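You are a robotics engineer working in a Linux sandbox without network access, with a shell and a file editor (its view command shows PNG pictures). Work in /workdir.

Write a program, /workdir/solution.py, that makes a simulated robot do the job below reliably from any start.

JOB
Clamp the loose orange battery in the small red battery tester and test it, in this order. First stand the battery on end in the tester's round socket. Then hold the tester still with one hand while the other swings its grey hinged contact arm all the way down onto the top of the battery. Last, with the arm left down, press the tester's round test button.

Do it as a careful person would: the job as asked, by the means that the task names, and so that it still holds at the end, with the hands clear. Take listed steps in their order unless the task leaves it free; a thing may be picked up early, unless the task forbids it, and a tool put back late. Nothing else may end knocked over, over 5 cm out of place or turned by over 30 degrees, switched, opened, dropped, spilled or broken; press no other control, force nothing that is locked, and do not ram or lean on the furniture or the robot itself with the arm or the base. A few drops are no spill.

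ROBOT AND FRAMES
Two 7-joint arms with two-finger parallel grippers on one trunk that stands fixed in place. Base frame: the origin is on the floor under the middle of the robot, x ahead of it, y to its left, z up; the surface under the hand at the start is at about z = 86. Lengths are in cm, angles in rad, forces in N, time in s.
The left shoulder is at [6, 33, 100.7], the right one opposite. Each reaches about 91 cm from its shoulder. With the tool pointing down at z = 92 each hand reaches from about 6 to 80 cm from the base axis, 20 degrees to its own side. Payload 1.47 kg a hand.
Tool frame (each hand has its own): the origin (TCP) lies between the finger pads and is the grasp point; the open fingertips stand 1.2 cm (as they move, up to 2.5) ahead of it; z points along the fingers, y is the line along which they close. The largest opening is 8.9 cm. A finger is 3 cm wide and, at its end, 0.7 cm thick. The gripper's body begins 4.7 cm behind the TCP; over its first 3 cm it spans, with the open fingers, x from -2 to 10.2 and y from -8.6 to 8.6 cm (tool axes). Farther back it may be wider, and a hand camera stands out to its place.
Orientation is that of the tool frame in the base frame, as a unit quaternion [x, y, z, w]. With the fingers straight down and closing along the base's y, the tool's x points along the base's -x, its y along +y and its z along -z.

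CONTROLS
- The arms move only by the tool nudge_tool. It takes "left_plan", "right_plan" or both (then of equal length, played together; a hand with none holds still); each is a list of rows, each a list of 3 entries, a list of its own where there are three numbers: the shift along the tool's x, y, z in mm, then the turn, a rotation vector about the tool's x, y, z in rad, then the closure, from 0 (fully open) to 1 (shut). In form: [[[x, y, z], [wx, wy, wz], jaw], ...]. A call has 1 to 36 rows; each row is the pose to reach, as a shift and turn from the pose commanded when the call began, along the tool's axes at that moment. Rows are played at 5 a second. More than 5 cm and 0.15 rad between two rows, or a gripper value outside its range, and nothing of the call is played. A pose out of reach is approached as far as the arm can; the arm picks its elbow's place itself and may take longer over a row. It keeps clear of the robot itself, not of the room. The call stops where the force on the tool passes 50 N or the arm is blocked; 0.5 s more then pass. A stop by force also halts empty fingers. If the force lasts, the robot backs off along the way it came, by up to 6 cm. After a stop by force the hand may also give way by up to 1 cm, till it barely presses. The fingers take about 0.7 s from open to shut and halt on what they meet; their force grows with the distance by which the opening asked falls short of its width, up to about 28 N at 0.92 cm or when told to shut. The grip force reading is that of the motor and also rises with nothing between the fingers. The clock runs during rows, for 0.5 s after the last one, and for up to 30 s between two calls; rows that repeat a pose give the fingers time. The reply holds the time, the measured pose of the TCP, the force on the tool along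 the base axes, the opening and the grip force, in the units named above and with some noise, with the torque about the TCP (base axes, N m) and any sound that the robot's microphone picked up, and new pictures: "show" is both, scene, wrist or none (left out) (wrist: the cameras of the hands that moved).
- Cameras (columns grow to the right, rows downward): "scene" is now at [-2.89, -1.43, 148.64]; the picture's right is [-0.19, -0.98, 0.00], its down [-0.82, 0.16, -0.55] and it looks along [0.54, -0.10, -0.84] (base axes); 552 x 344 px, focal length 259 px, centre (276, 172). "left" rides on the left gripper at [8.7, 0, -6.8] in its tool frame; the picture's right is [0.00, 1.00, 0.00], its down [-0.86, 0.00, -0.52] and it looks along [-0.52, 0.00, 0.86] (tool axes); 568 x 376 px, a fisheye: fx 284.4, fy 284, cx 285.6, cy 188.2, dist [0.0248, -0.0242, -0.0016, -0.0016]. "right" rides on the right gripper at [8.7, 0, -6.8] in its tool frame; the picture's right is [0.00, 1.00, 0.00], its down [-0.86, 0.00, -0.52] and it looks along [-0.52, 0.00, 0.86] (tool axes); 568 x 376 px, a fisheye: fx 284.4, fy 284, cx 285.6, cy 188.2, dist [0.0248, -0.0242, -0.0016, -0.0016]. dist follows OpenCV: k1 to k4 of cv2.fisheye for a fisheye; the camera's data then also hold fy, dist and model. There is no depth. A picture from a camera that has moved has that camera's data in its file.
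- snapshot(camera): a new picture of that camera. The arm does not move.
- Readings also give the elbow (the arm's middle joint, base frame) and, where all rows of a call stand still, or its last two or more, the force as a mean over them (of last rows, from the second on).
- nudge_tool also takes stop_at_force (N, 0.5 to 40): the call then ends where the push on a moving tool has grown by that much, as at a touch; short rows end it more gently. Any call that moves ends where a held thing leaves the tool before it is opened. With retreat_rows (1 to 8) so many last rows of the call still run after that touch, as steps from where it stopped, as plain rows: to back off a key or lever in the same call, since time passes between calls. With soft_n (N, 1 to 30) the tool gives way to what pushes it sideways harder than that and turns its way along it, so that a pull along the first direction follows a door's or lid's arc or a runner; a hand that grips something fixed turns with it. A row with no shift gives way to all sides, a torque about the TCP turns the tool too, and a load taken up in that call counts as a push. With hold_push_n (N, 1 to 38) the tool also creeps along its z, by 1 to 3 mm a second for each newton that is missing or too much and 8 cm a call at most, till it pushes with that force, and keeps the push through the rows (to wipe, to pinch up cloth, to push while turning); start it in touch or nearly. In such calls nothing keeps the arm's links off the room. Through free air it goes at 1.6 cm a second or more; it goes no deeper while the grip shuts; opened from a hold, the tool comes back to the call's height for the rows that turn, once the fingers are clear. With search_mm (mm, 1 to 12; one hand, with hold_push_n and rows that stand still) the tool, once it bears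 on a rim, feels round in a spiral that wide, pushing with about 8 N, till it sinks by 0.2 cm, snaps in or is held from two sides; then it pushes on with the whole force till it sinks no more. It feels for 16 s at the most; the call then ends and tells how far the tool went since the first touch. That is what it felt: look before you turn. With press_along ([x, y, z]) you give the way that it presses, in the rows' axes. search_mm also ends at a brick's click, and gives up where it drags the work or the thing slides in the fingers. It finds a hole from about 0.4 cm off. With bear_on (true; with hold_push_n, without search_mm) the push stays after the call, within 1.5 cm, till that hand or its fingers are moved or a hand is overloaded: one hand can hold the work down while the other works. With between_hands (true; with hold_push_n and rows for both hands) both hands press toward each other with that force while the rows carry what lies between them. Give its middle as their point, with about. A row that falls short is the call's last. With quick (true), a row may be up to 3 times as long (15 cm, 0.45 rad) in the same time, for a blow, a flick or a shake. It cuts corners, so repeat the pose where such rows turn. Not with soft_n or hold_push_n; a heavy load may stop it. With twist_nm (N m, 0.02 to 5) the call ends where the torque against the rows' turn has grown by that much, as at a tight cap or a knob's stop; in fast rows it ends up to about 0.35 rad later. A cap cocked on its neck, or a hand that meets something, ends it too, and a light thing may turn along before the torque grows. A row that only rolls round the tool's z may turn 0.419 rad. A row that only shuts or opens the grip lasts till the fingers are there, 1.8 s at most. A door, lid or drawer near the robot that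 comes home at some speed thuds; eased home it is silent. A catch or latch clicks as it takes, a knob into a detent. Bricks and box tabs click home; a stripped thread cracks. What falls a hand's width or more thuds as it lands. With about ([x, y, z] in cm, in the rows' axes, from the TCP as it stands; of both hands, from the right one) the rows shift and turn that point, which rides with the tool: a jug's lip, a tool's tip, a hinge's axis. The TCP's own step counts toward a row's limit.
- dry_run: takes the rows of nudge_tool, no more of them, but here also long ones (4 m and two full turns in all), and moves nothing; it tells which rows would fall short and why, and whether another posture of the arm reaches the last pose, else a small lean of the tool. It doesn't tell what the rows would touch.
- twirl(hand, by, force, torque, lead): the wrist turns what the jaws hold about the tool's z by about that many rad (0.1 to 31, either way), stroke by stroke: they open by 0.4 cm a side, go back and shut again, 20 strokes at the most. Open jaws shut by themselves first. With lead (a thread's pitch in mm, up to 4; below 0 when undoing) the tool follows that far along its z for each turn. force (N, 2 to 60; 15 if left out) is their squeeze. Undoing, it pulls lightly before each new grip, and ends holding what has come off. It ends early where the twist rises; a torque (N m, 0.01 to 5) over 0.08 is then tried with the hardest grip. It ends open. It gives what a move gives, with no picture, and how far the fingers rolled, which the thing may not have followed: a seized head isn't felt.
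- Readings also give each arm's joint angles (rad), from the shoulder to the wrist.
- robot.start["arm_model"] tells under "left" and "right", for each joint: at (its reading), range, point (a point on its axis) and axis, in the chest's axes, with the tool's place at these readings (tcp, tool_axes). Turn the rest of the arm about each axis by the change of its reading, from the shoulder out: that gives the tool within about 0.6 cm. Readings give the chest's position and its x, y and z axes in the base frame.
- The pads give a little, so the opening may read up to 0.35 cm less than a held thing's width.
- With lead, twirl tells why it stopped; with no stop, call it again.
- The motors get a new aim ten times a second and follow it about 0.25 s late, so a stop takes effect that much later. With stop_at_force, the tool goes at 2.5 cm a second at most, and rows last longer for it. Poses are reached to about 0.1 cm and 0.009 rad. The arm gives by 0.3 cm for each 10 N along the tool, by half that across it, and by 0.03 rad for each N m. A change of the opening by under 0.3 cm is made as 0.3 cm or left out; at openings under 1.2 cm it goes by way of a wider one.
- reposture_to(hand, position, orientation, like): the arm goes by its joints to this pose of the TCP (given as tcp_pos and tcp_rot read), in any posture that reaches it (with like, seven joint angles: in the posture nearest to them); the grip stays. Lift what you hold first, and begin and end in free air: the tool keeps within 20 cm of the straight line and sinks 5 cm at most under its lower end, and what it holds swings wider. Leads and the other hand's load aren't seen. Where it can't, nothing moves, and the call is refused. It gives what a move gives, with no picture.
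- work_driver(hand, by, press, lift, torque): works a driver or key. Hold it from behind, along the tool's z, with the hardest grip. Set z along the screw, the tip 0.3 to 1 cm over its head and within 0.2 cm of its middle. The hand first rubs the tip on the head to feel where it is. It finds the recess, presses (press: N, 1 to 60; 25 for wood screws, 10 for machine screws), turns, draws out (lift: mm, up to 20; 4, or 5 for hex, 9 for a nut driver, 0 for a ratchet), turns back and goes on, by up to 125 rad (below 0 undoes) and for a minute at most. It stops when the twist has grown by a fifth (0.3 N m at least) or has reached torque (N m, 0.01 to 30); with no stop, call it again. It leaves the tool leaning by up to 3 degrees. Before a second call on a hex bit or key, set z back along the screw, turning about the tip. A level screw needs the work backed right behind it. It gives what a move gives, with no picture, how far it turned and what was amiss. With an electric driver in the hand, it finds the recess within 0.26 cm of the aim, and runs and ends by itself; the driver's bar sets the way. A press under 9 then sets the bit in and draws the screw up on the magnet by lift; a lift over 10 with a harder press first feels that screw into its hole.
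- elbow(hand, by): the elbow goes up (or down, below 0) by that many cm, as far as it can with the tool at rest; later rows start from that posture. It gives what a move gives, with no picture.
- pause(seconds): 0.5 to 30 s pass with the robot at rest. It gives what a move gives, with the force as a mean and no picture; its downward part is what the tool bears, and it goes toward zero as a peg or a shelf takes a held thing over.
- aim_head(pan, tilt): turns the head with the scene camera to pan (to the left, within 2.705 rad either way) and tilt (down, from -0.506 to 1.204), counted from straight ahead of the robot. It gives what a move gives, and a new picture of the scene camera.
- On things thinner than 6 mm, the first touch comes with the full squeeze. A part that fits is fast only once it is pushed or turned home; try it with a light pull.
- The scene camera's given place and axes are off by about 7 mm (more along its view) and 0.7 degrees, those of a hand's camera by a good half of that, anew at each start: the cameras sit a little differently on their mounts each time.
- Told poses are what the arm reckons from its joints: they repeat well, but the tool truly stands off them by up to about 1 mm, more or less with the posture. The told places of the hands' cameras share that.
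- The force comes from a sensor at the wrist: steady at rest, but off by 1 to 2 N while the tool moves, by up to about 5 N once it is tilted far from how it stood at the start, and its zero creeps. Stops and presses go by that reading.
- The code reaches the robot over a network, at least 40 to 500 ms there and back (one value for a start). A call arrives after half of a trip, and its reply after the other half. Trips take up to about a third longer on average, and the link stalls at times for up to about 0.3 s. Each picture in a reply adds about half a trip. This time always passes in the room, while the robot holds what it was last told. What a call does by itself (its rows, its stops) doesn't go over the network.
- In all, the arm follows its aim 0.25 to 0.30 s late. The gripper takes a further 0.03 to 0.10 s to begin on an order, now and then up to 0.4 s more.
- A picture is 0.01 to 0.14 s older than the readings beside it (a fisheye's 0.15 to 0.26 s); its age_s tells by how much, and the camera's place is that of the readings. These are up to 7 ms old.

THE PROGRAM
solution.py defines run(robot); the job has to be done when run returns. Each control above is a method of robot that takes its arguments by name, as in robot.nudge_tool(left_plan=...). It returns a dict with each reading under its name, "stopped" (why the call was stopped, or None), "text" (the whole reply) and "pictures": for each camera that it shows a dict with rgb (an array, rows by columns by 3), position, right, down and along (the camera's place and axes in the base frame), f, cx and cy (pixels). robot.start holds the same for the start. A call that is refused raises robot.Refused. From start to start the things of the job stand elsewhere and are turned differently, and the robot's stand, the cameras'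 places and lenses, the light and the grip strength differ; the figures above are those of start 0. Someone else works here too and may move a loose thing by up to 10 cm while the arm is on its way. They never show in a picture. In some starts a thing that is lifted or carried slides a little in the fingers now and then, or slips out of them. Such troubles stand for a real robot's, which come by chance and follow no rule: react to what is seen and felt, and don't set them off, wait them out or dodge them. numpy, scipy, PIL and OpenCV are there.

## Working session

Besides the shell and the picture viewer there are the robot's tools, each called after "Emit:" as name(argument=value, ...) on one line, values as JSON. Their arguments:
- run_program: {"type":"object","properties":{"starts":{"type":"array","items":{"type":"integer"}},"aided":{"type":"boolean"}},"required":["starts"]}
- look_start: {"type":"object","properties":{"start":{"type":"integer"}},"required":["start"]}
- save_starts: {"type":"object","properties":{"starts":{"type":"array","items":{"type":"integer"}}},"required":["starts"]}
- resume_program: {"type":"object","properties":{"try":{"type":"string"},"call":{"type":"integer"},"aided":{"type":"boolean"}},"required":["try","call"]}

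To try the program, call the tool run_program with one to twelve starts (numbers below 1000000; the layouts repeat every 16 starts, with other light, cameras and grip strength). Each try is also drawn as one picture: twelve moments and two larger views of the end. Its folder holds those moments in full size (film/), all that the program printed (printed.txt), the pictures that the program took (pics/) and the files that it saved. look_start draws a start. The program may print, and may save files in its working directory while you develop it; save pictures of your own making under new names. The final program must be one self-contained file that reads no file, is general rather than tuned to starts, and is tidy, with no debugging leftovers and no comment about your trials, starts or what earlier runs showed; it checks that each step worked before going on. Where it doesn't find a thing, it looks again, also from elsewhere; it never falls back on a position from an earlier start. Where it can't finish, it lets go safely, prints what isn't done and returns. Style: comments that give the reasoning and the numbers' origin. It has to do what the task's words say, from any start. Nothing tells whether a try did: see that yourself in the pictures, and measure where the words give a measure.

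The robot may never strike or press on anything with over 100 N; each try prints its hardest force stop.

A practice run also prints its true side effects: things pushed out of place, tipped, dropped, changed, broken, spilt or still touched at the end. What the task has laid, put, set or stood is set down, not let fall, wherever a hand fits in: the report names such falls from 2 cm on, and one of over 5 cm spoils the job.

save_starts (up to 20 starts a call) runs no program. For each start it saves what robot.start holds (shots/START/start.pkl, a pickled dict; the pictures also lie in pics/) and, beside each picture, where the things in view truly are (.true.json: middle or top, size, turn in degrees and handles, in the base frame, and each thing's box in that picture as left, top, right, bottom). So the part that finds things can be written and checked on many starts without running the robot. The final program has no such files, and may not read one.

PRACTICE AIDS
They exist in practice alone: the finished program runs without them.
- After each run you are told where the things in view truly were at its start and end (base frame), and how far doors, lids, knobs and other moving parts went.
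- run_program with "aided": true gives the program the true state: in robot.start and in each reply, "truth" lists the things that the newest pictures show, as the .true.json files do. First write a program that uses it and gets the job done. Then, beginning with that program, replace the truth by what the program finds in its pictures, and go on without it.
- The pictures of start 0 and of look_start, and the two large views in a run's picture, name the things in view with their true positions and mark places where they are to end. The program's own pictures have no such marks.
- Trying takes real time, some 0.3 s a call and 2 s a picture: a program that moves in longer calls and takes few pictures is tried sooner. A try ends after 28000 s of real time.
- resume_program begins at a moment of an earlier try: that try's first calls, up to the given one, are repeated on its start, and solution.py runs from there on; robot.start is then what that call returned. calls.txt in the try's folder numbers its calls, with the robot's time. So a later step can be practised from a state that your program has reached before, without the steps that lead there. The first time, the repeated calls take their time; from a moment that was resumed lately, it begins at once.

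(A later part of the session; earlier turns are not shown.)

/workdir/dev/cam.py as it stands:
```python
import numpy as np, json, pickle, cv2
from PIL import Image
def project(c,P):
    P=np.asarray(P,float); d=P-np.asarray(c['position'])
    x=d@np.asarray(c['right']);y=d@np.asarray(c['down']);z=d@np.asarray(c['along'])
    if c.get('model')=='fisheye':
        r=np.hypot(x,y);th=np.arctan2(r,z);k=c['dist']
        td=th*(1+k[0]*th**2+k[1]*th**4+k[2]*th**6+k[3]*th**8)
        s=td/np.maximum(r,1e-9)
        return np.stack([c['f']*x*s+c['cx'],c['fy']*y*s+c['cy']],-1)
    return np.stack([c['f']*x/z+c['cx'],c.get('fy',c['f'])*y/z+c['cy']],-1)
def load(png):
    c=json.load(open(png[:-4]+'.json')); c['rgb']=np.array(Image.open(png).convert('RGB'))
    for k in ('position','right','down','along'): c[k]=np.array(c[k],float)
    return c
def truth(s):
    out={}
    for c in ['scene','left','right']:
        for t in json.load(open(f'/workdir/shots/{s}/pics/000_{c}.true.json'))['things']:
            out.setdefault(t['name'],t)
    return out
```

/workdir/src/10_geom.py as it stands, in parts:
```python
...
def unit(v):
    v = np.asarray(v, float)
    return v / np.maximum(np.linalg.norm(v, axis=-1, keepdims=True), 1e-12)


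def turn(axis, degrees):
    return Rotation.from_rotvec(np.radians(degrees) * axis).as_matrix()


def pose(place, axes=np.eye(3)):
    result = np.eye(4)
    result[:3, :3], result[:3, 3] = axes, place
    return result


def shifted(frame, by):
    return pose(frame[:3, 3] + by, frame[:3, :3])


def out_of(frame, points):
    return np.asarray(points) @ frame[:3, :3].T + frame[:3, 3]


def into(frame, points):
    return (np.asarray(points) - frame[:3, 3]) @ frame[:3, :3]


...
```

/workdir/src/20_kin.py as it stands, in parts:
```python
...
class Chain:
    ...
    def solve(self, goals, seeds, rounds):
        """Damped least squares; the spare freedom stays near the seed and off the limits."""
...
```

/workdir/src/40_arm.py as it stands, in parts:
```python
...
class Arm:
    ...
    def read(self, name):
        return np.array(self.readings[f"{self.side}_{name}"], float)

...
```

```bash
cd /workdir; cat > src/00_head.py <<'E'
"""Clamp the orange battery in the red battery tester and test it."""
import itertools
from collections import namedtuple

import cv2
import numpy as np
from scipy import ndimage
from scipy.spatial.transform import Rotation

SIDES = ("left", "right")
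X, Y, Z = np.eye(3)

PLATE = np.array([[-5.0, -3.25, 0.0], [5.0, 3.25, 1.5]])
HOUSING = np.array([[-2.0, 1.25, 1.2], [5.0, 3.25, 8.5]])
POST = np.array([[-4.6, 0.95, 1.5], [-2.4, 1.55, 7.2]])
EDGE_RADIUS = 0.3
DIAL, DIAL_RADIUS = np.array([1.5, 1.15, 5.3]), 2.45
BUTTON, BUTTON_RADIUS = np.array([2.0, -1.45, 1.9]), 1.1
SOCKET, SOCKET_BORE = np.array([-3.5, -0.75, 3.8]), 0.8
SOCKET_FLOOR = 1.9
HINGE = np.array([-3.5, 1.25, 7.2])
# The contact arm as it lies shut, from its hinge.
LEVER = np.array([[-1.1, -4.8, -0.2], [1.1, 0.0, 0.2]])
LEVER_OPEN = 95.0
CELL_RADIUS, CELL_HALF = 0.71, 2.5
SLEEVE = np.array([-2.48, 1.3])

FULL_OPENING = 8.9
# The fingertips' two rounded corners: centres (tool axes, jaws nearly shut) and radius.
TIP_CORNERS = np.array([[-1.25, 0, 2.15], [1.25, 0, 2.15]])
TIP_RADIUS = 0.35
TIP_THICKNESS = 0.7
CAMERA_PLACE = np.array([8.7, 0, -6.8])


class Trouble(Exception):
    """A step didn't work; the message says what was seen or felt."""
E
cat > src/30_vision.py <<'E'
# ---------------------------------------------------------------- pictures

# Layers in which edges are sought. R - G parts red and orange from wood, white and grey and
# hardly sees shadows on wood; G parts white from red; G - B parts orange from red.
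WARM, LIGHT, YELLOW = range(3)


def ramp(values, zero, one):
    return np.clip((values - zero) / (one - zero), 0, 1)


class View:
    """A picture with its lens, its camera's told pose and soft masks of the colours sought."""

    def __init__(self, camera, picture):
        self.camera = camera
        axes = np.c_[picture["right"], picture["down"], picture["along"]]
        self.told = pose(picture["position"], Rotation.from_matrix(axes).as_matrix())
        self.focal = np.array([picture["f"], picture.get("fy", picture["f"])])
        self.centre = np.array([picture["cx"], picture["cy"]])
        self.fisheye = picture["dist"] if picture.get("model") == "fisheye" else None
        rgb = cv2.GaussianBlur(np.asarray(picture["rgb"], np.float32), (0, 0), 0.6)
        red, green, blue = rgb.transpose(2, 0, 1)
        self.layers = (red - green, green, green - blue)
        hue, vivid, value = cv2.cvtColor(rgb / 255, cv2.COLOR_RGB2HSV).transpose(2, 0, 1)
        hue = (hue + 180) % 360 - 180
        # Hues: the tester's red 10, the battery's orange 23, wood 37 degrees, all lower in
        # shade. Saturation: both paints 0.8, wood 0.5.
        self.lit = ramp(np.maximum(value, 1.6 * value * vivid), 0.17, 0.23)
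        self.red = ramp(np.abs(hue), 21, 16) * ramp(vivid, 0.35, 0.5) * self.lit
        self.orange = (ramp(hue - 4 * value, 11, 15) * ramp(hue, 34, 29) * self.lit
                       * ramp(vivid + 0.25 * value, 0.77, 0.9))
        self.pale = ramp(vivid, 0.38, 0.24) * ramp(value, 0.12, 0.2)

    def radius(self, angle):
        """How far from the centre, in focal lengths, a ray at this angle lands."""
        if self.fisheye is None:
            return np.tan(np.minimum(angle, 1.4))
        angle = np.minimum(angle, 1.4)
        return angle * np.polyval([*self.fisheye[::-1], 1], angle ** 2)

    def project(self, eye, points):
        local = into(eye, points)
        aside = np.maximum(np.linalg.norm(local[..., :2], axis=-1, keepdims=True), 1e-9)
        radius = self.radius(np.arctan2(aside, local[..., 2:]))
        return self.centre + self.focal * local[..., :2] * radius / aside

    def rays(self, eye, pixels):
        flat = (pixels - self.centre) / self.focal
        table = np.linspace(0, 1.4, 300)
        angle = np.interp(np.linalg.norm(flat, axis=-1, keepdims=True), self.radius(table), table)
        return np.concatenate([unit(flat) * np.sin(angle), np.cos(angle)], -1) @ eye[:3, :3].T

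    def at_height(self, eye, pixels, height):
        rays = self.rays(eye, pixels)
        return eye[:3, 3] + rays * (height - eye[2, 3]) / np.minimum(rays[..., 2:], -0.02)


def sample(layer, pixels):
    return ndimage.map_coordinates(layer, [pixels[..., 1], pixels[..., 0]], order=1)


def blobs(mask, least):
    """The pixels (column, row) of each patch of the mask, the largest first."""
    labels, _ = ndimage.label(mask)
    sizes = np.bincount(labels.ravel())[1:]
    return [np.argwhere(labels == i + 1)[:, ::-1].astype(float)
            for i in np.argsort(-sizes)[:12] if sizes[i] >= least]


def within_reach(place):
    return 15 < place[0] < 75 and abs(place[1]) < 60


# ---------------------------------------------------------------- what the things look like

def box_depth(origin, rays, box):
    """How far each ray goes before it enters the box; infinite if it misses."""
    ends = (box[:, None] - origin) / np.where(np.abs(rays) < 1e-9, 1e-9, rays)
    enter, leave = ends.min(0).max(1), ends.max(0).min(1)
    return np.where((enter < leave) & (enter > 0), enter, np.inf)


def lever_frame(angle):
    return pose(HINGE, turn(X, -angle))


def tester_depths(origin, rays, lever):
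    """Depths along rays, in the tester's frame, to its red parts, its grey ones and its socket."""
    inset = np.array([[0.08], [-0.08]])     # the rounded edges stand back from the boxes
    red = np.minimum(box_depth(origin, rays, PLATE + inset),
                     box_depth(origin, rays, HOUSING + inset))
    hinge = lever_frame(lever)
    grey = np.minimum(box_depth(origin, rays, POST),
                      box_depth(into(hinge, origin), rays @ hinge[:3, :3], LEVER))
    cup = SOCKET + np.array([[-1, -1, PLATE[1, 2] - SOCKET[2]], [1, 1, 0]])
    return red, grey, box_depth(origin, rays, cup)


def red_silhouette(origin, rays, lever):
    """Which rays, in the tester's frame, end on its red paint."""
    red, grey, cup = tester_depths(origin, rays, lever)
    spots = origin + rays * np.minimum(red, 1e3)[:, None]
    return ((red < np.minimum(grey, cup))
            & (np.linalg.norm((spots - BUTTON) * [1, 1, 0.7], axis=1) > BUTTON_RADIUS + 0.1)
            & ((np.linalg.norm(spots - DIAL, axis=1) > DIAL_RADIUS + 0.25)
               | (spots[:, 1] > HOUSING[0, 1] + 0.2)))


def tester_guesses(view, eye, bench, lever):
    """Rough (overlap, x, y, yaw) of the tester for each red patch of its size, the best first."""
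    guesses = []
    mask = cv2.morphologyEx((view.red > 0.5).astype(np.uint8), cv2.MORPH_CLOSE, np.ones((3, 3)))
    for patch in blobs(mask, 60):
        middle = view.at_height(eye, patch.mean(0), bench + 3)
        scale = view.focal[0] / np.linalg.norm(middle - eye[:3, 3])
        # Its paint shows as 25 to 90 square cm; a finger or the picture's edge may hide some.
        if not within_reach(middle) or not 12 < len(patch) / scale ** 2 < 160:
            continue
        grid = patch.mean(0) + np.mgrid[-9:9.1:0.5, -9:9.1:0.5].reshape(2, -1).T * scale
        grid = grid[sample(view.lit, grid) > 0.5]
        seen, rays = sample(view.red, grid) > 0.5, view.rays(eye, grid)
        if not seen.any():
            continue
        middle = view.at_height(eye, grid[seen].mean(0), bench + 3)
        place = middle - 3 * Z
        for yaw in range(0, 360, 10):
            # Slide the model until its paint has the same centroid as the patch.
            for _ in range(3):
                frame = pose(place, turn(Z, yaw))
                drawn = red_silhouette(into(frame, eye[:3, 3]), rays @ frame[:3, :3], lever)
                if drawn.any():
                    place = place + middle - view.at_height(eye, grid[drawn].mean(0), bench + 3)
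            overlap = (drawn & seen).sum() / (drawn | seen).sum()
            guesses.append((overlap, *frame[:2, 3], np.radians(yaw)))
    return sorted(guesses, reverse=True)


def circle(first, second, count, span=np.pi):
    angles = ((np.arange(count) + 0.5) / count * 2 - 1)[:, None] * span
    return np.cos(angles) * first + np.sin(angles) * second


def rounded_outline(origin, box):
    """Points and outward normals of a rounded box's outline as seen from the origin."""
    core = box + [[EDGE_RADIUS], [-EDGE_RADIUS]]
    points, normals = [], []
    for along, side_a, side_b in itertools.product(range(3), (0, 1), (0, 1)):
        a, b = (along + 1) % 3, (along + 2) % 3
        line = np.zeros((int(np.ptp(core[:, along]) / 0.4) + 1, 3))
        line[:, along] = np.linspace(*core[:, along], len(line))
        line[:, a], line[:, b] = core[side_a, a], core[side_b, b]
        normal = unit(np.cross(np.eye(3)[along], origin - line[0]))
        normal *= np.sign(normal[a]) * (2 * side_a - 1)
        if normal[b] * (2 * side_b - 1) > 0:
            points.append(line + EDGE_RADIUS * normal)
            normals.append(np.tile(normal, (len(line), 1)))
    return np.concatenate(points), np.concatenate(normals)


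def tester_edges(origin, lever):
    """Its visible edges: points, the directions in which their layers fall, and those layers."""
    parts = []
    for box in (PLATE, HOUSING):
        points, normals = rounded_outline(origin, box)
        beside = tester_depths(origin, unit(points + 0.25 * normals - origin), lever)
        within = tester_depths(origin, unit(points - 0.2 * normals - origin), lever)
        clear = (np.isinf(beside[0]) & np.isinf(beside[2])
                 & (np.minimum(*within[1:]) > np.linalg.norm(points - origin, axis=1)))
        parts.append((points[clear], normals[clear], np.full(clear.sum(), WARM)))
    # White discs on red, and the socket's dark bore within its bright rim.
    for middle, radius, face, sign in ((BUTTON, BUTTON_RADIUS, Z, 1), (DIAL, DIAL_RADIUS, -Y, 1),
                                       (SOCKET, SOCKET_BORE, Z, -1)):
        spokes = circle(X, np.cross(face, X), 24)
        points = middle + radius * spokes
        nearest = np.min(tester_depths(origin, unit(points - origin), lever), axis=0)
        clear = ((nearest > np.linalg.norm(points - origin, axis=1) - 0.05)
                 & (unit(origin - middle) @ face > 0.4))
        parts.append((points[clear], sign * spokes[clear], np.full(clear.sum(), LIGHT)))
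    return [np.concatenate(column) for column in zip(*parts)]


def cell_edges(origin):
    """The outline of the orange sleeve in the battery's frame: points and outward normals."""
    facing = unit(origin * [0, 1, 1])
    aside = np.cross(X, facing)
    length = np.linspace(SLEEVE[0] + 0.15, SLEEVE[1] - 0.15, 20)[:, None] * X
    arc = CELL_RADIUS * circle(facing, aside, 10, 1.0)
    points = [length + CELL_RADIUS * aside, length - CELL_RADIUS * aside,
              arc + SLEEVE[0] * X, arc + SLEEVE[1] * X]
    return np.concatenate(points), np.repeat([aside, -aside, -X, X], [20, 20, 10, 10], axis=0)


def cell_scores(view, eye, middles, axes):
    """How well each pose explains the picture, up to 1: orange on the sleeve, none round it."""
    facing = eye[:3, 3] - middles
    aside = unit(np.cross(axes, facing))
    facing = np.cross(aside, axes)

    def mean(layer, along, across):
        along, across = (grid.reshape(-1, 1, 1) for grid in np.meshgrid(along, across))
        bulge = np.sqrt(np.maximum(CELL_RADIUS ** 2 - across ** 2, 0))
        spots = middles + along * axes + across * aside + bulge * facing
        return sample(layer, view.project(eye, spots)).mean(0)

    length, width = np.linspace(SLEEVE[0] + 0.2, SLEEVE[1] - 0.2, 7), (-0.45, 0, 0.45)
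    return (0.85 * mean(view.orange, length, width)
            + 0.15 * mean(view.pale, SLEEVE[1] + np.array([0.35, 0.75]), width)
            - 0.7 * mean(view.orange, length, (-1.05, 1.05))
            - 0.3 * mean(view.orange, SLEEVE + [-0.4, 0.4], width))


# ---------------------------------------------------------------- where the things are

# The state: the tester (x, y, z of the bench, yaw); the battery's middle, heading and rise, from
# the bench or in the tool that holds it; for each side the camera's error on its mount (shift,
# turn) and the shift by which the tool truly stands off its told place.
TESTER, CELL = np.arange(0, 4), np.arange(4, 9)
MOUNT = {"left": np.arange(9, 15), "right": np.arange(15, 21)}
SAG = {"left": np.arange(21, 24), "right": np.arange(24, 27)}
SAG_SPREAD = 0.05
# Neighbouring edge points share their errors, so each counts as this coarse (pixels).
EDGE_SPREAD = 1.2

Fit = namedtuple("Fit", "share count state rows misses")


def tester_frame(state):
    return pose(state[TESTER[:3]], turn(Z, np.degrees(state[TESTER[3]])))


def find_edges(view, pixels, normals, layers, reach):
    """Offsets along the normals to the steepest falls nearby, their weights, and which show."""
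    steps = np.arange(-reach - 1.5, reach + 1.6, 0.5)
    spots = pixels[:, None] + steps[:, None] * normals[:, None]
    profile = np.choose(layers[:, None], [sample(layer, spots) for layer in view.layers])
    fall, steps = profile[:, :-4] - profile[:, 4:], steps[2:-2]
    peaks = (fall[:, 1:-1] >= fall[:, :-2]) & (fall[:, 1:-1] > fall[:, 2:])
    best = 1 + np.argmax(fall[:, 1:-1] * peaks * np.exp(-0.5 * (steps[1:-1] / reach) ** 2), 1)
    before, top, after = (fall[np.arange(len(fall)), best + k] for k in (-1, 0, 1))
    offsets = steps[best] + 0.25 * np.clip(
        (after - before) / np.maximum(2 * top - before - after, 1e-6), -1, 1)
    # Black fingers and the picture's border hide edges and make false ones.
    shows, clean = (np.minimum(*(sample(view.lit, pixels + (at + k)[:, None] * normals)
                                 for k in (-2.5, 2.5))) > 0.5 for at in (0 * offsets, offsets))
    bright = (layers == LIGHT) & (sample(view.lit, pixels - normals) > 0.5)
    weights = ramp(top, 5, 16) * (top >= np.maximum(before, after)) * (shows & clean | bright)
    return offsets, weights, shows | bright


class Scene:
    """A Kalman filter over the things' poses and the cameras' errors, fed with model edges."""

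    def __init__(self):
        self.state = np.zeros(27)
        self.state[TESTER[2]] = 86.0
        # The mounts' spreads (0.4 cm, 0.4 degrees) and the sag's are the robot's stated ones.
        mount = [0.4] * 3 + [0.008] * 3
        self.spread = np.diag(np.square([50, 50, 0.7, 5] + [1] * 5 + 2 * mount + [SAG_SPREAD] * 6))
        self.lever = LEVER_OPEN
        self.holder = None

    @property
    def bench(self):
        return self.state[TESTER[2]]

    @property
    def tester(self):
        return tester_frame(self.state)

    @property
    def cell(self):
        return self.cell_frame(self.state)

    def anchor(self, state):
        if self.holder is None:
            return pose(state[TESTER[2]] * Z)
        return shifted(self.holder.tool, state[SAG[self.holder.side]])

    def cell_frame(self, state):
        """The battery's pose; its x points to the plus end."""
        heading, rise = np.degrees(state[CELL[3:]])
        return self.anchor(state) @ pose(state[CELL[:3]], turn(Z, heading) @ turn(Y, -rise))

    def eye(self, view, state=None):
        """Where the view's camera truly is."""
        if view.camera not in SIDES:
            return view.told
        state = self.state if state is None else state
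        mount = state[MOUNT[view.camera]]
        error = pose(mount[:3], Rotation.from_rotvec(mount[3:]).as_matrix())
        return shifted(view.told @ error, state[SAG[view.camera]])

    def loosened(self, entries, spreads):
        spread = self.spread.copy()
        spread[entries, :] = spread[:, entries] = 0
        spread[entries, entries] = np.square(spreads)
        return spread

    def assume(self, entries, values, spreads):
        self.state[entries] = values
        self.spread = self.loosened(entries, spreads)

    def posture_changed(self, side, by):
        """The sag belongs to a posture: it is forgotten as the joints move on (rad)."""
        keep = np.ones(len(self.state))
        keep[SAG[side]] = np.exp(-0.01 - by / 2)
        self.state *= keep
        self.spread = self.spread * np.outer(keep, keep) + np.diag(1 - keep ** 2) * SAG_SPREAD ** 2

    def fit(self, view, frame_of, edges_of, state, spread):
        """Pulls a thing's edges onto the picture's, searching ever more narrowly."""
        prior, firmness = state, np.linalg.inv(spread)

        def drawn(at, points):
            return view.project(self.eye(view, at), out_of(frame_of(at), points))

        for reach in (7, 5, 3, 2, 2):
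            points, normals, layers = edges_of(frame_of(state), self.eye(view, state)[:3, 3])
            pixels = drawn(state, points)
            normals = unit(drawn(state, points + 0.02 * normals) - pixels)
            offsets, weights, shows = find_edges(view, pixels, normals, layers, reach)
            rows = np.array([((drawn(state + nudge, points) - pixels) * normals).sum(1) * 1e4
                             for nudge in 1e-4 * np.eye(len(state))]).T
            misses = offsets
            for width in (reach, reach / 2, reach / 3, reach / 4):
                trust = weights / (1 + (misses / width) ** 2) / EDGE_SPREAD ** 2
                step = np.linalg.solve((rows.T * trust) @ rows + firmness,
                                       (rows.T * trust) @ offsets + firmness @ (prior - state))
                misses = offsets - rows @ step
            state = state + step
        count = np.sum((np.abs(misses) < 1.2) & (weights > 0.2))
        root = np.sqrt(trust)
        return Fit(count / max(shows.sum(), 1), count, state, rows * root[:, None], misses * root)

    def absorb(self, fit, free, spreads):
        """Takes a fit in, and tells whether the thing has moved (beyond 4 sigma) since the last."""
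        def update(prior, spread):
            firmness = np.linalg.inv(spread)
            misses = fit.misses + fit.rows @ (fit.state - prior)
            spread = np.linalg.inv(fit.rows.T @ fit.rows + firmness)
            step = spread @ fit.rows.T @ misses
            strain = np.sum((misses - fit.rows @ step) ** 2) + step @ firmness @ step
            return strain, prior + step, (spread + spread.T) / 2

        prior = self.state.copy()
        prior[free] = fit.state[free]
        kept, fresh = update(self.state, self.spread), update(prior, self.loosened(free, spreads))
        moved = kept[0] > fresh[0] + 16
        _, self.state, self.spread = fresh if moved else kept
        return moved

    def guessed(self, free, values):
        """The state with other values for two places and an angle, the angle kept in its turn."""
        state = self.state.copy()
        state[free] = values
        state[free[2]] -= 2 * np.pi * np.round((values[2] - self.state[free[2]]) / (2 * np.pi))
        return state

    def see_tester(self, view):
        """Whether the view shows the tester; if so its pose is brought up to date."""
        free, spreads = TESTER[[0, 1, 3]], [3, 3, 0.5]

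        def edges_of(frame, eye):
            return tester_edges(into(frame, eye), self.lever)

        def fit_from(state):
            return self.fit(view, tester_frame, edges_of, state, self.loosened(free, spreads))

        def starts():
            if within_reach(self.state[TESTER]):
                yield self.state
            for guess in tester_guesses(view, self.eye(view), self.bench, self.lever)[:5]:
                yield self.guessed(free, guess[1:])

        best = None
        for fit in map(fit_from, starts()):
            if fit.count >= 45 and fit.share > (best.share if best else 0.62):
                best = fit
                if fit.share > 0.8:
                    break
        self.last = best
        if best:
            self.moved = self.absorb(best, free, spreads)
        return best is not None

    def see_cell(self, view, guesses):
        """Whether the view shows the battery at one of the guesses; if so it is measured.

        A guess is (x, y, heading) on the bench, or (x, z, rise) between the fingers' pads.
        """
        free, spreads = CELL[[0, 2, 4] if self.holder else [0, 1, 3]], [0.7, 0.7, 0.3]
        if not len(guesses):
            return False
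        cells = np.tile(self.state[CELL], (len(guesses), 1))
        cells[:, free - CELL[0]] = guesses
        heading, rise = cells[:, 3:].T
        axes = np.c_[np.cos(rise) * np.cos(heading), np.cos(rise) * np.sin(heading), np.sin(rise)]
        anchor = self.anchor(self.state)
        scores = cell_scores(view, self.eye(view), out_of(anchor, cells[:, :3]),
                             axes @ anchor[:3, :3].T)
        self.score = scores.max()
        # The fingers hide the collar and up to half of the sleeve.
        if scores.max() < (0.2 if self.holder else 0.4):
            return False

        def edges_of(frame, eye):
            points, normals = cell_edges(into(frame, eye))
            rays = unit(out_of(frame, points + 0.2 * normals) - eye) @ self.tester[:3, :3]
            on_red = red_silhouette(into(self.tester, eye), rays, self.lever)
            return points, normals, np.where(on_red, YELLOW, WARM)

        fit = self.fit(view, self.cell_frame, edges_of,
                       self.guessed(free, guesses[np.argmax(scores)]), self.loosened(free, spreads))
        self.last = fit
        found = fit.count >= 15 and fit.share > 0.5
        if found:
            self.moved = self.absorb(fit, free, spreads)
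        return found

    def see_lying_cell(self, view):
        """Tries every heading round every orange patch."""
        eye, guesses = self.eye(view), []
        headings = np.radians(np.arange(0, 360, 10))
        ahead = np.c_[np.cos(headings), np.sin(headings)]
        mask = ndimage.binary_opening(view.orange > 0.5, np.ones((2, 2)))
        for patch in blobs(mask, 12):
            middle = view.at_height(eye, patch.mean(0), self.bench + CELL_RADIUS)
            if within_reach(middle):
                for along, across in itertools.product((-0.5, 0, 0.5), (-0.2, 0, 0.2)):
                    places = (middle[:2] + (along - SLEEVE.mean()) * ahead
                              + across * ahead[:, ::-1] * [-1, 1])
                    guesses.extend(np.c_[places, headings])
        return self.see_cell(view, np.array(guesses))

    def see_held_cell(self, view):
        """Tries slides of up to 1.2 cm and turns of up to 30 degrees between the pads."""
        slides = np.mgrid[-1.2:1.21:0.2, -1.2:1.21:0.2, -0.5:0.51:0.1].reshape(3, -1).T
        return self.see_cell(view, self.state[CELL[[0, 2, 4]]] + slides)
E
cat > dev/build.sh <<'E'
#!/bin/bash
# usage: build.sh out [extra files]
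cd /workdir; out=$1; shift
python - "$out" src/[0-4]*.py "$@" <<'P'
import sys
open(sys.argv[1],'w').write('\n\n\n'.join(open(f).read().strip('\n') for f in sys.argv[2:])+'\n')
P
E
chmod +x dev/build.sh; dev/build.sh dev/S.py; cd dev; cat > t1.py <<'E'
from cam import *
import S,time,glob
np.set_printoptions(precision=2,suppress=True,linewidth=200)
def overlay(sc,v,rgb,size=500,cell=False,half=None):
    e=sc.eye(v); p,n,l=S.tester_edges(S.into(sc.tester,e[:3,3]),sc.lever); px=v.project(e,S.out_of(sc.tester,p))
    c=(px.min(0)+px.max(0))/2; h=np.ptp(px,axis=0).max()/2+8
    if cell:
        p,n=S.cell_edges(S.into(sc.cell,e[:3,3])); q=v.project(e,S.out_of(sc.cell,p)); px=np.r_[px,q]; c=q.mean(0); h=np.ptp(q,axis=0).max()*.9
    k=size/2/h; M=np.array([[k,0,size/2-k*c[0]],[0,k,size/2-k*c[1]]])
    im=cv2.warpAffine(rgb,M,(size,size),flags=cv2.INTER_CUBIC)
    for q in px@M[:,:2].T+M[:,2]: cv2.circle(im,tuple(np.round(q*8).astype(int).tolist()),8,(0,255,255),-1,cv2.LINE_AA,3)
    return im
def grid(T,c,f='/workdir/view/m.png'):
    T=list(T)
    while len(T)%c: T.append(T[0]*0)
    Image.fromarray(np.vstack([np.hstack(T[i:i+c]) for i in range(0,len(T),c)])).save(f)
if __name__=='__main__':
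    sc=S.Scene(); T=[]
    for k in (3,6,9,11,14,17,19,22,24):
        p=load(f'/workdir/runs/002_start0/pics/{k:03d}_left.png'); t=time.time(); v=S.View('left',p); sc.posture_changed('left',1)
        ok=sc.see_tester(v); print(k,ok,ok and (round(sc.last.share,2),sc.last.count,sc.moved),sc.state[:3],np.degrees(sc.state[3:4]),sc.state[9:12],np.degrees(sc.state[12:15]),sc.state[21:24],round(time.time()-t,2))
        T.append(overlay(sc,v,p['rgb'],420))
    grid([T[i] for i in (0,2,3,5,6,8)],3)
E
python t1.py
```

```text
3 True (np.float64(0.91), np.int64(117), np.False_) [38.67 -6.99 85.53] [-167.54] [ 0.    0.   -0.15] [0.03 0.17 0.01] [-0.  0.  0.] 0.27
6 True (np.float64(0.96), np.int64(131), np.False_) [38.86 -6.99 86.07] [-167.64] [-0.    0.19 -0.69] [ 0.02  0.17 -0.02] [-0.01 -0.   -0.  ] 0.03
9 True (np.float64(0.9), np.int64(156), np.False_) [38.89 -7.06 86.06] [-167.6] [-0.05  0.21 -0.7 ] [ 0.    0.12 -0.12] [-0.01  0.    0.01] 0.03
11 True (np.float64(0.85), np.int64(153), np.False_) [38.89 -7.07 86.11] [-167.4] [-0.07  0.2  -0.76] [-0.08  0.18 -0.38] [0.01 0.01 0.01] 0.03
14 True (np.float64(0.9), np.int64(146), np.False_) [38.89 -7.07 86.11] [-167.3] [-0.07  0.22 -0.75] [-0.03  0.21 -0.48] [ 0.01  0.02 -0.  ] 0.03
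17 True (np.float64(0.93), np.int64(122), np.False_) [38.9  -7.09 86.1 ] [-167.28] [-0.09  0.25 -0.73] [ 0.02  0.22 -0.48] [-0.01  0.02  0.  ] 0.03
19 True (np.float64(0.93), np.int64(156), np.False_) [38.9  -7.1  86.11] [-167.25] [-0.13  0.27 -0.72] [ 0.08  0.31 -0.47] [-0.    0.02 -0.02] 0.03
22 True (np.float64(0.84), np.int64(113), np.False_) [38.9  -7.1  86.11] [-167.25] [-0.13  0.27 -0.72] [ 0.08  0.32 -0.49] [-0.    0.01 -0.02] 0.03
24 True (np.float64(0.96), np.int64(73), np.False_) [38.89 -7.1  86.11] [-167.26] [-0.14  0.29 -0.72] [ 0.13  0.32 -0.47] [ 0.02  0.02 -0.  ] 0.03
```

View /workdir/view/m.png

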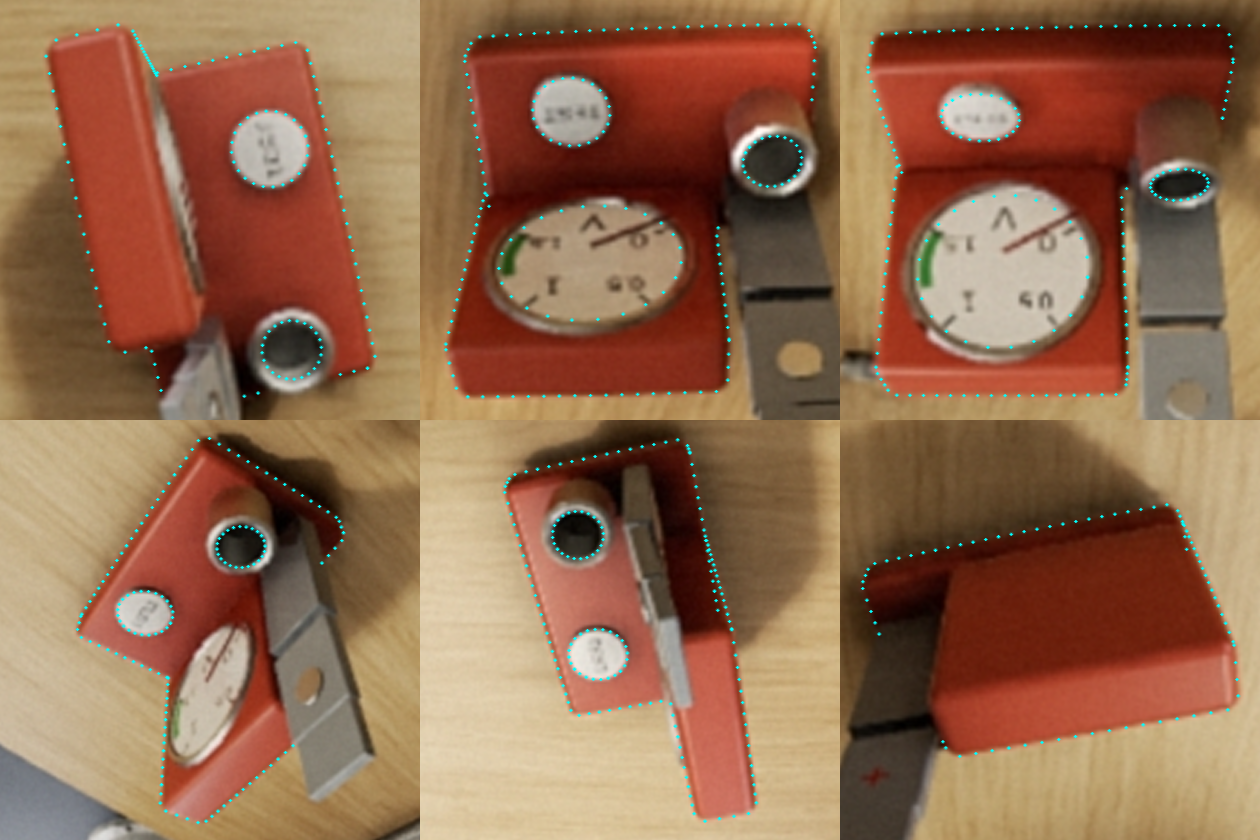

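```bash
cd /workdir/dev; cat > dims.py <<'E'
from t1 import *
import sys
D=[('PLATE',(1,2)),('HOUSING',(0,0)),('HOUSING',(0,1)),('HOUSING',(1,0)),('HOUSING',(1,1)),('HOUSING',(1,2)),('EDGE_RADIUS',None),('DIAL',0),('DIAL',1),('DIAL',2),('DIAL_RADIUS',None),('BUTTON',0),('BUTTON',1),('BUTTON',2),('BUTTON_RADIUS',None),('SOCKET',0),('SOCKET',1),('SOCKET',2),('SOCKET_BORE',None),('PLATE',(1,0)),('PLATE',(1,1))]
def get(d): v=getattr(S,d[0]); return v if d[1] is None else v[d[1]]
def add(d,e):
    if d[1] is None: setattr(S,d[0],get(d)+e)
    else:
        getattr(S,d[0])[d[1]]+=e
        if d[0]=='PLATE' and d[1][1]<2: S.PLATE[0,d[1][1]]-=e
def run(groups,fix=()):
    for d in D: add(d,1e-4*np.random.rand())
    G=[]
    for files in groups:
        sc=S.Scene(); V=[]
        for f in files:
            side='left' if 'left' in f else 'right'; v=S.View(side,load(f)); sc.posture_changed(side,1)
            if sc.see_tester(v):
                if sc.moved and V: print('moved',f); break
                V.append(v)
        G.append((sc,V))
    nd=len(D)
    for it in range(5):
        n=nd+21*len(G); H=np.zeros((n,n)); g=np.zeros(n); H[:nd,:nd]+=np.diag([1e10 if d in fix else 4 for d in D]); rs=[]
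        for gi,(sc,V) in enumerate(G):
            idx=np.r_[np.arange(nd),nd+21*gi+np.arange(21)]
            P=1/np.diag(S.Scene().spread)[:21]; P[:4]=1e-6; H[idx[nd:],idx[nd:]]+=P; g[idx[nd:]]-=P*sc.state[:21]
            for v in V:
                st=sc.state.copy(); st[21:]=0
                def dr(st,o):
                    p,nn,l=S.tester_edges(o,95.); return v.project(sc.eye(v,st),S.out_of(S.tester_frame(st),p)),p,nn,l
                o=S.into(sc.tester,sc.eye(v,st)[:3,3]); px,p,nn,l=dr(st,o)
                f=lambda s,q: v.project(sc.eye(v,s),S.out_of(S.tester_frame(s),q))
                N=S.unit(f(st,p+.02*nn)-px); off,w,sh=S.find_edges(v,px,N,l,3)
                J=[]
                for d in D:
                    add(d,1e-7); q=dr(st,o)[0]; add(d,-1e-7); J.append(((q-px)*N).sum(1)*1e7 if q.shape==px.shape else 0*off)
                for e in np.eye(27)*1e-5: J.append(((f(st+e,p)-px)*N).sum(1)*1e5)
                J=np.array(J).T; B=J[:,-6:]; A=J[:,:-6]; r=off
                for _ in range(3):
                    W=w/(1+(r/.6)**2); K=np.linalg.inv((B.T*W)@B+np.eye(6)/.04**2); r=off-B@K@(B.T*W)@off
                C=(A.T*W)@B; H[np.ix_(idx,idx)]+=(A.T*W)@A-C@K@C.T; g[idx]+=(A.T*W)@r; rs+=list(r[w>.3])
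        x=np.linalg.solve(H,g)
        for d,e in zip(D,x): add(d,e)
        for gi,(sc,V) in enumerate(G): sc.state[:21]+=x[nd+21*gi:][:21]
    print('mad',np.median(np.abs(rs)),len(rs)); sd=np.sqrt(np.diag(np.linalg.inv(H)))
    print('; '.join(f'{d[0]}{d[1] if d[1] is not None else ""} {get(d):.3f}({s:.2f})' for d,s in zip(D,sd)))
    for sc,V in G: print(len(V),sc.state[:3],np.degrees(sc.state[3:4]),sc.state[9:12],sc.state[15:18])
if __name__=='__main__':
    R='/workdir/runs/'
    run([[R+f'002_start0/pics/{k:03d}_left.png' for k in (3,6,9,11,14,17,19,22,24,28,0)]+[R+f'004_start0/pics/{k:03d}_right.png' for k in (0,5,12,15,19,22)]+[R+f'002_start0/pics/{k:03d}_right.png' for k in (33,43)]])
E
python dims.py
```

```text
mad 0.18841682993716619 2682
PLATE(1, 2) 1.485(0.04); HOUSING(0, 0) -1.899(0.01); HOUSING(0, 1) 1.267(0.02); HOUSING(1, 0) 4.962(0.01); HOUSING(1, 1) 3.224(0.01); HOUSING(1, 2) 8.395(0.03); EDGE_RADIUS 0.337(0.03); DIAL0 1.494(0.01); DIAL1 1.187(0.03); DIAL2 5.092(0.03); DIAL_RADIUS 2.498(0.01); BUTTON0 2.018(0.01); BUTTON1 -1.462(0.01); BUTTON2 1.830(0.02); BUTTON_RADIUS 1.094(0.01); SOCKET0 -3.487(0.01); SOCKET1 -0.810(0.01); SOCKET2 3.747(0.02); SOCKET_BORE 0.810(0.01); PLATE(1, 0) 4.969(0.01); PLATE(1, 1) 3.227(0.01)
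19 [38.91 -7.1  86.1 ] [-167.31] [-0.19  0.18 -0.42] [ 0.04 -0.15  0.02]
```

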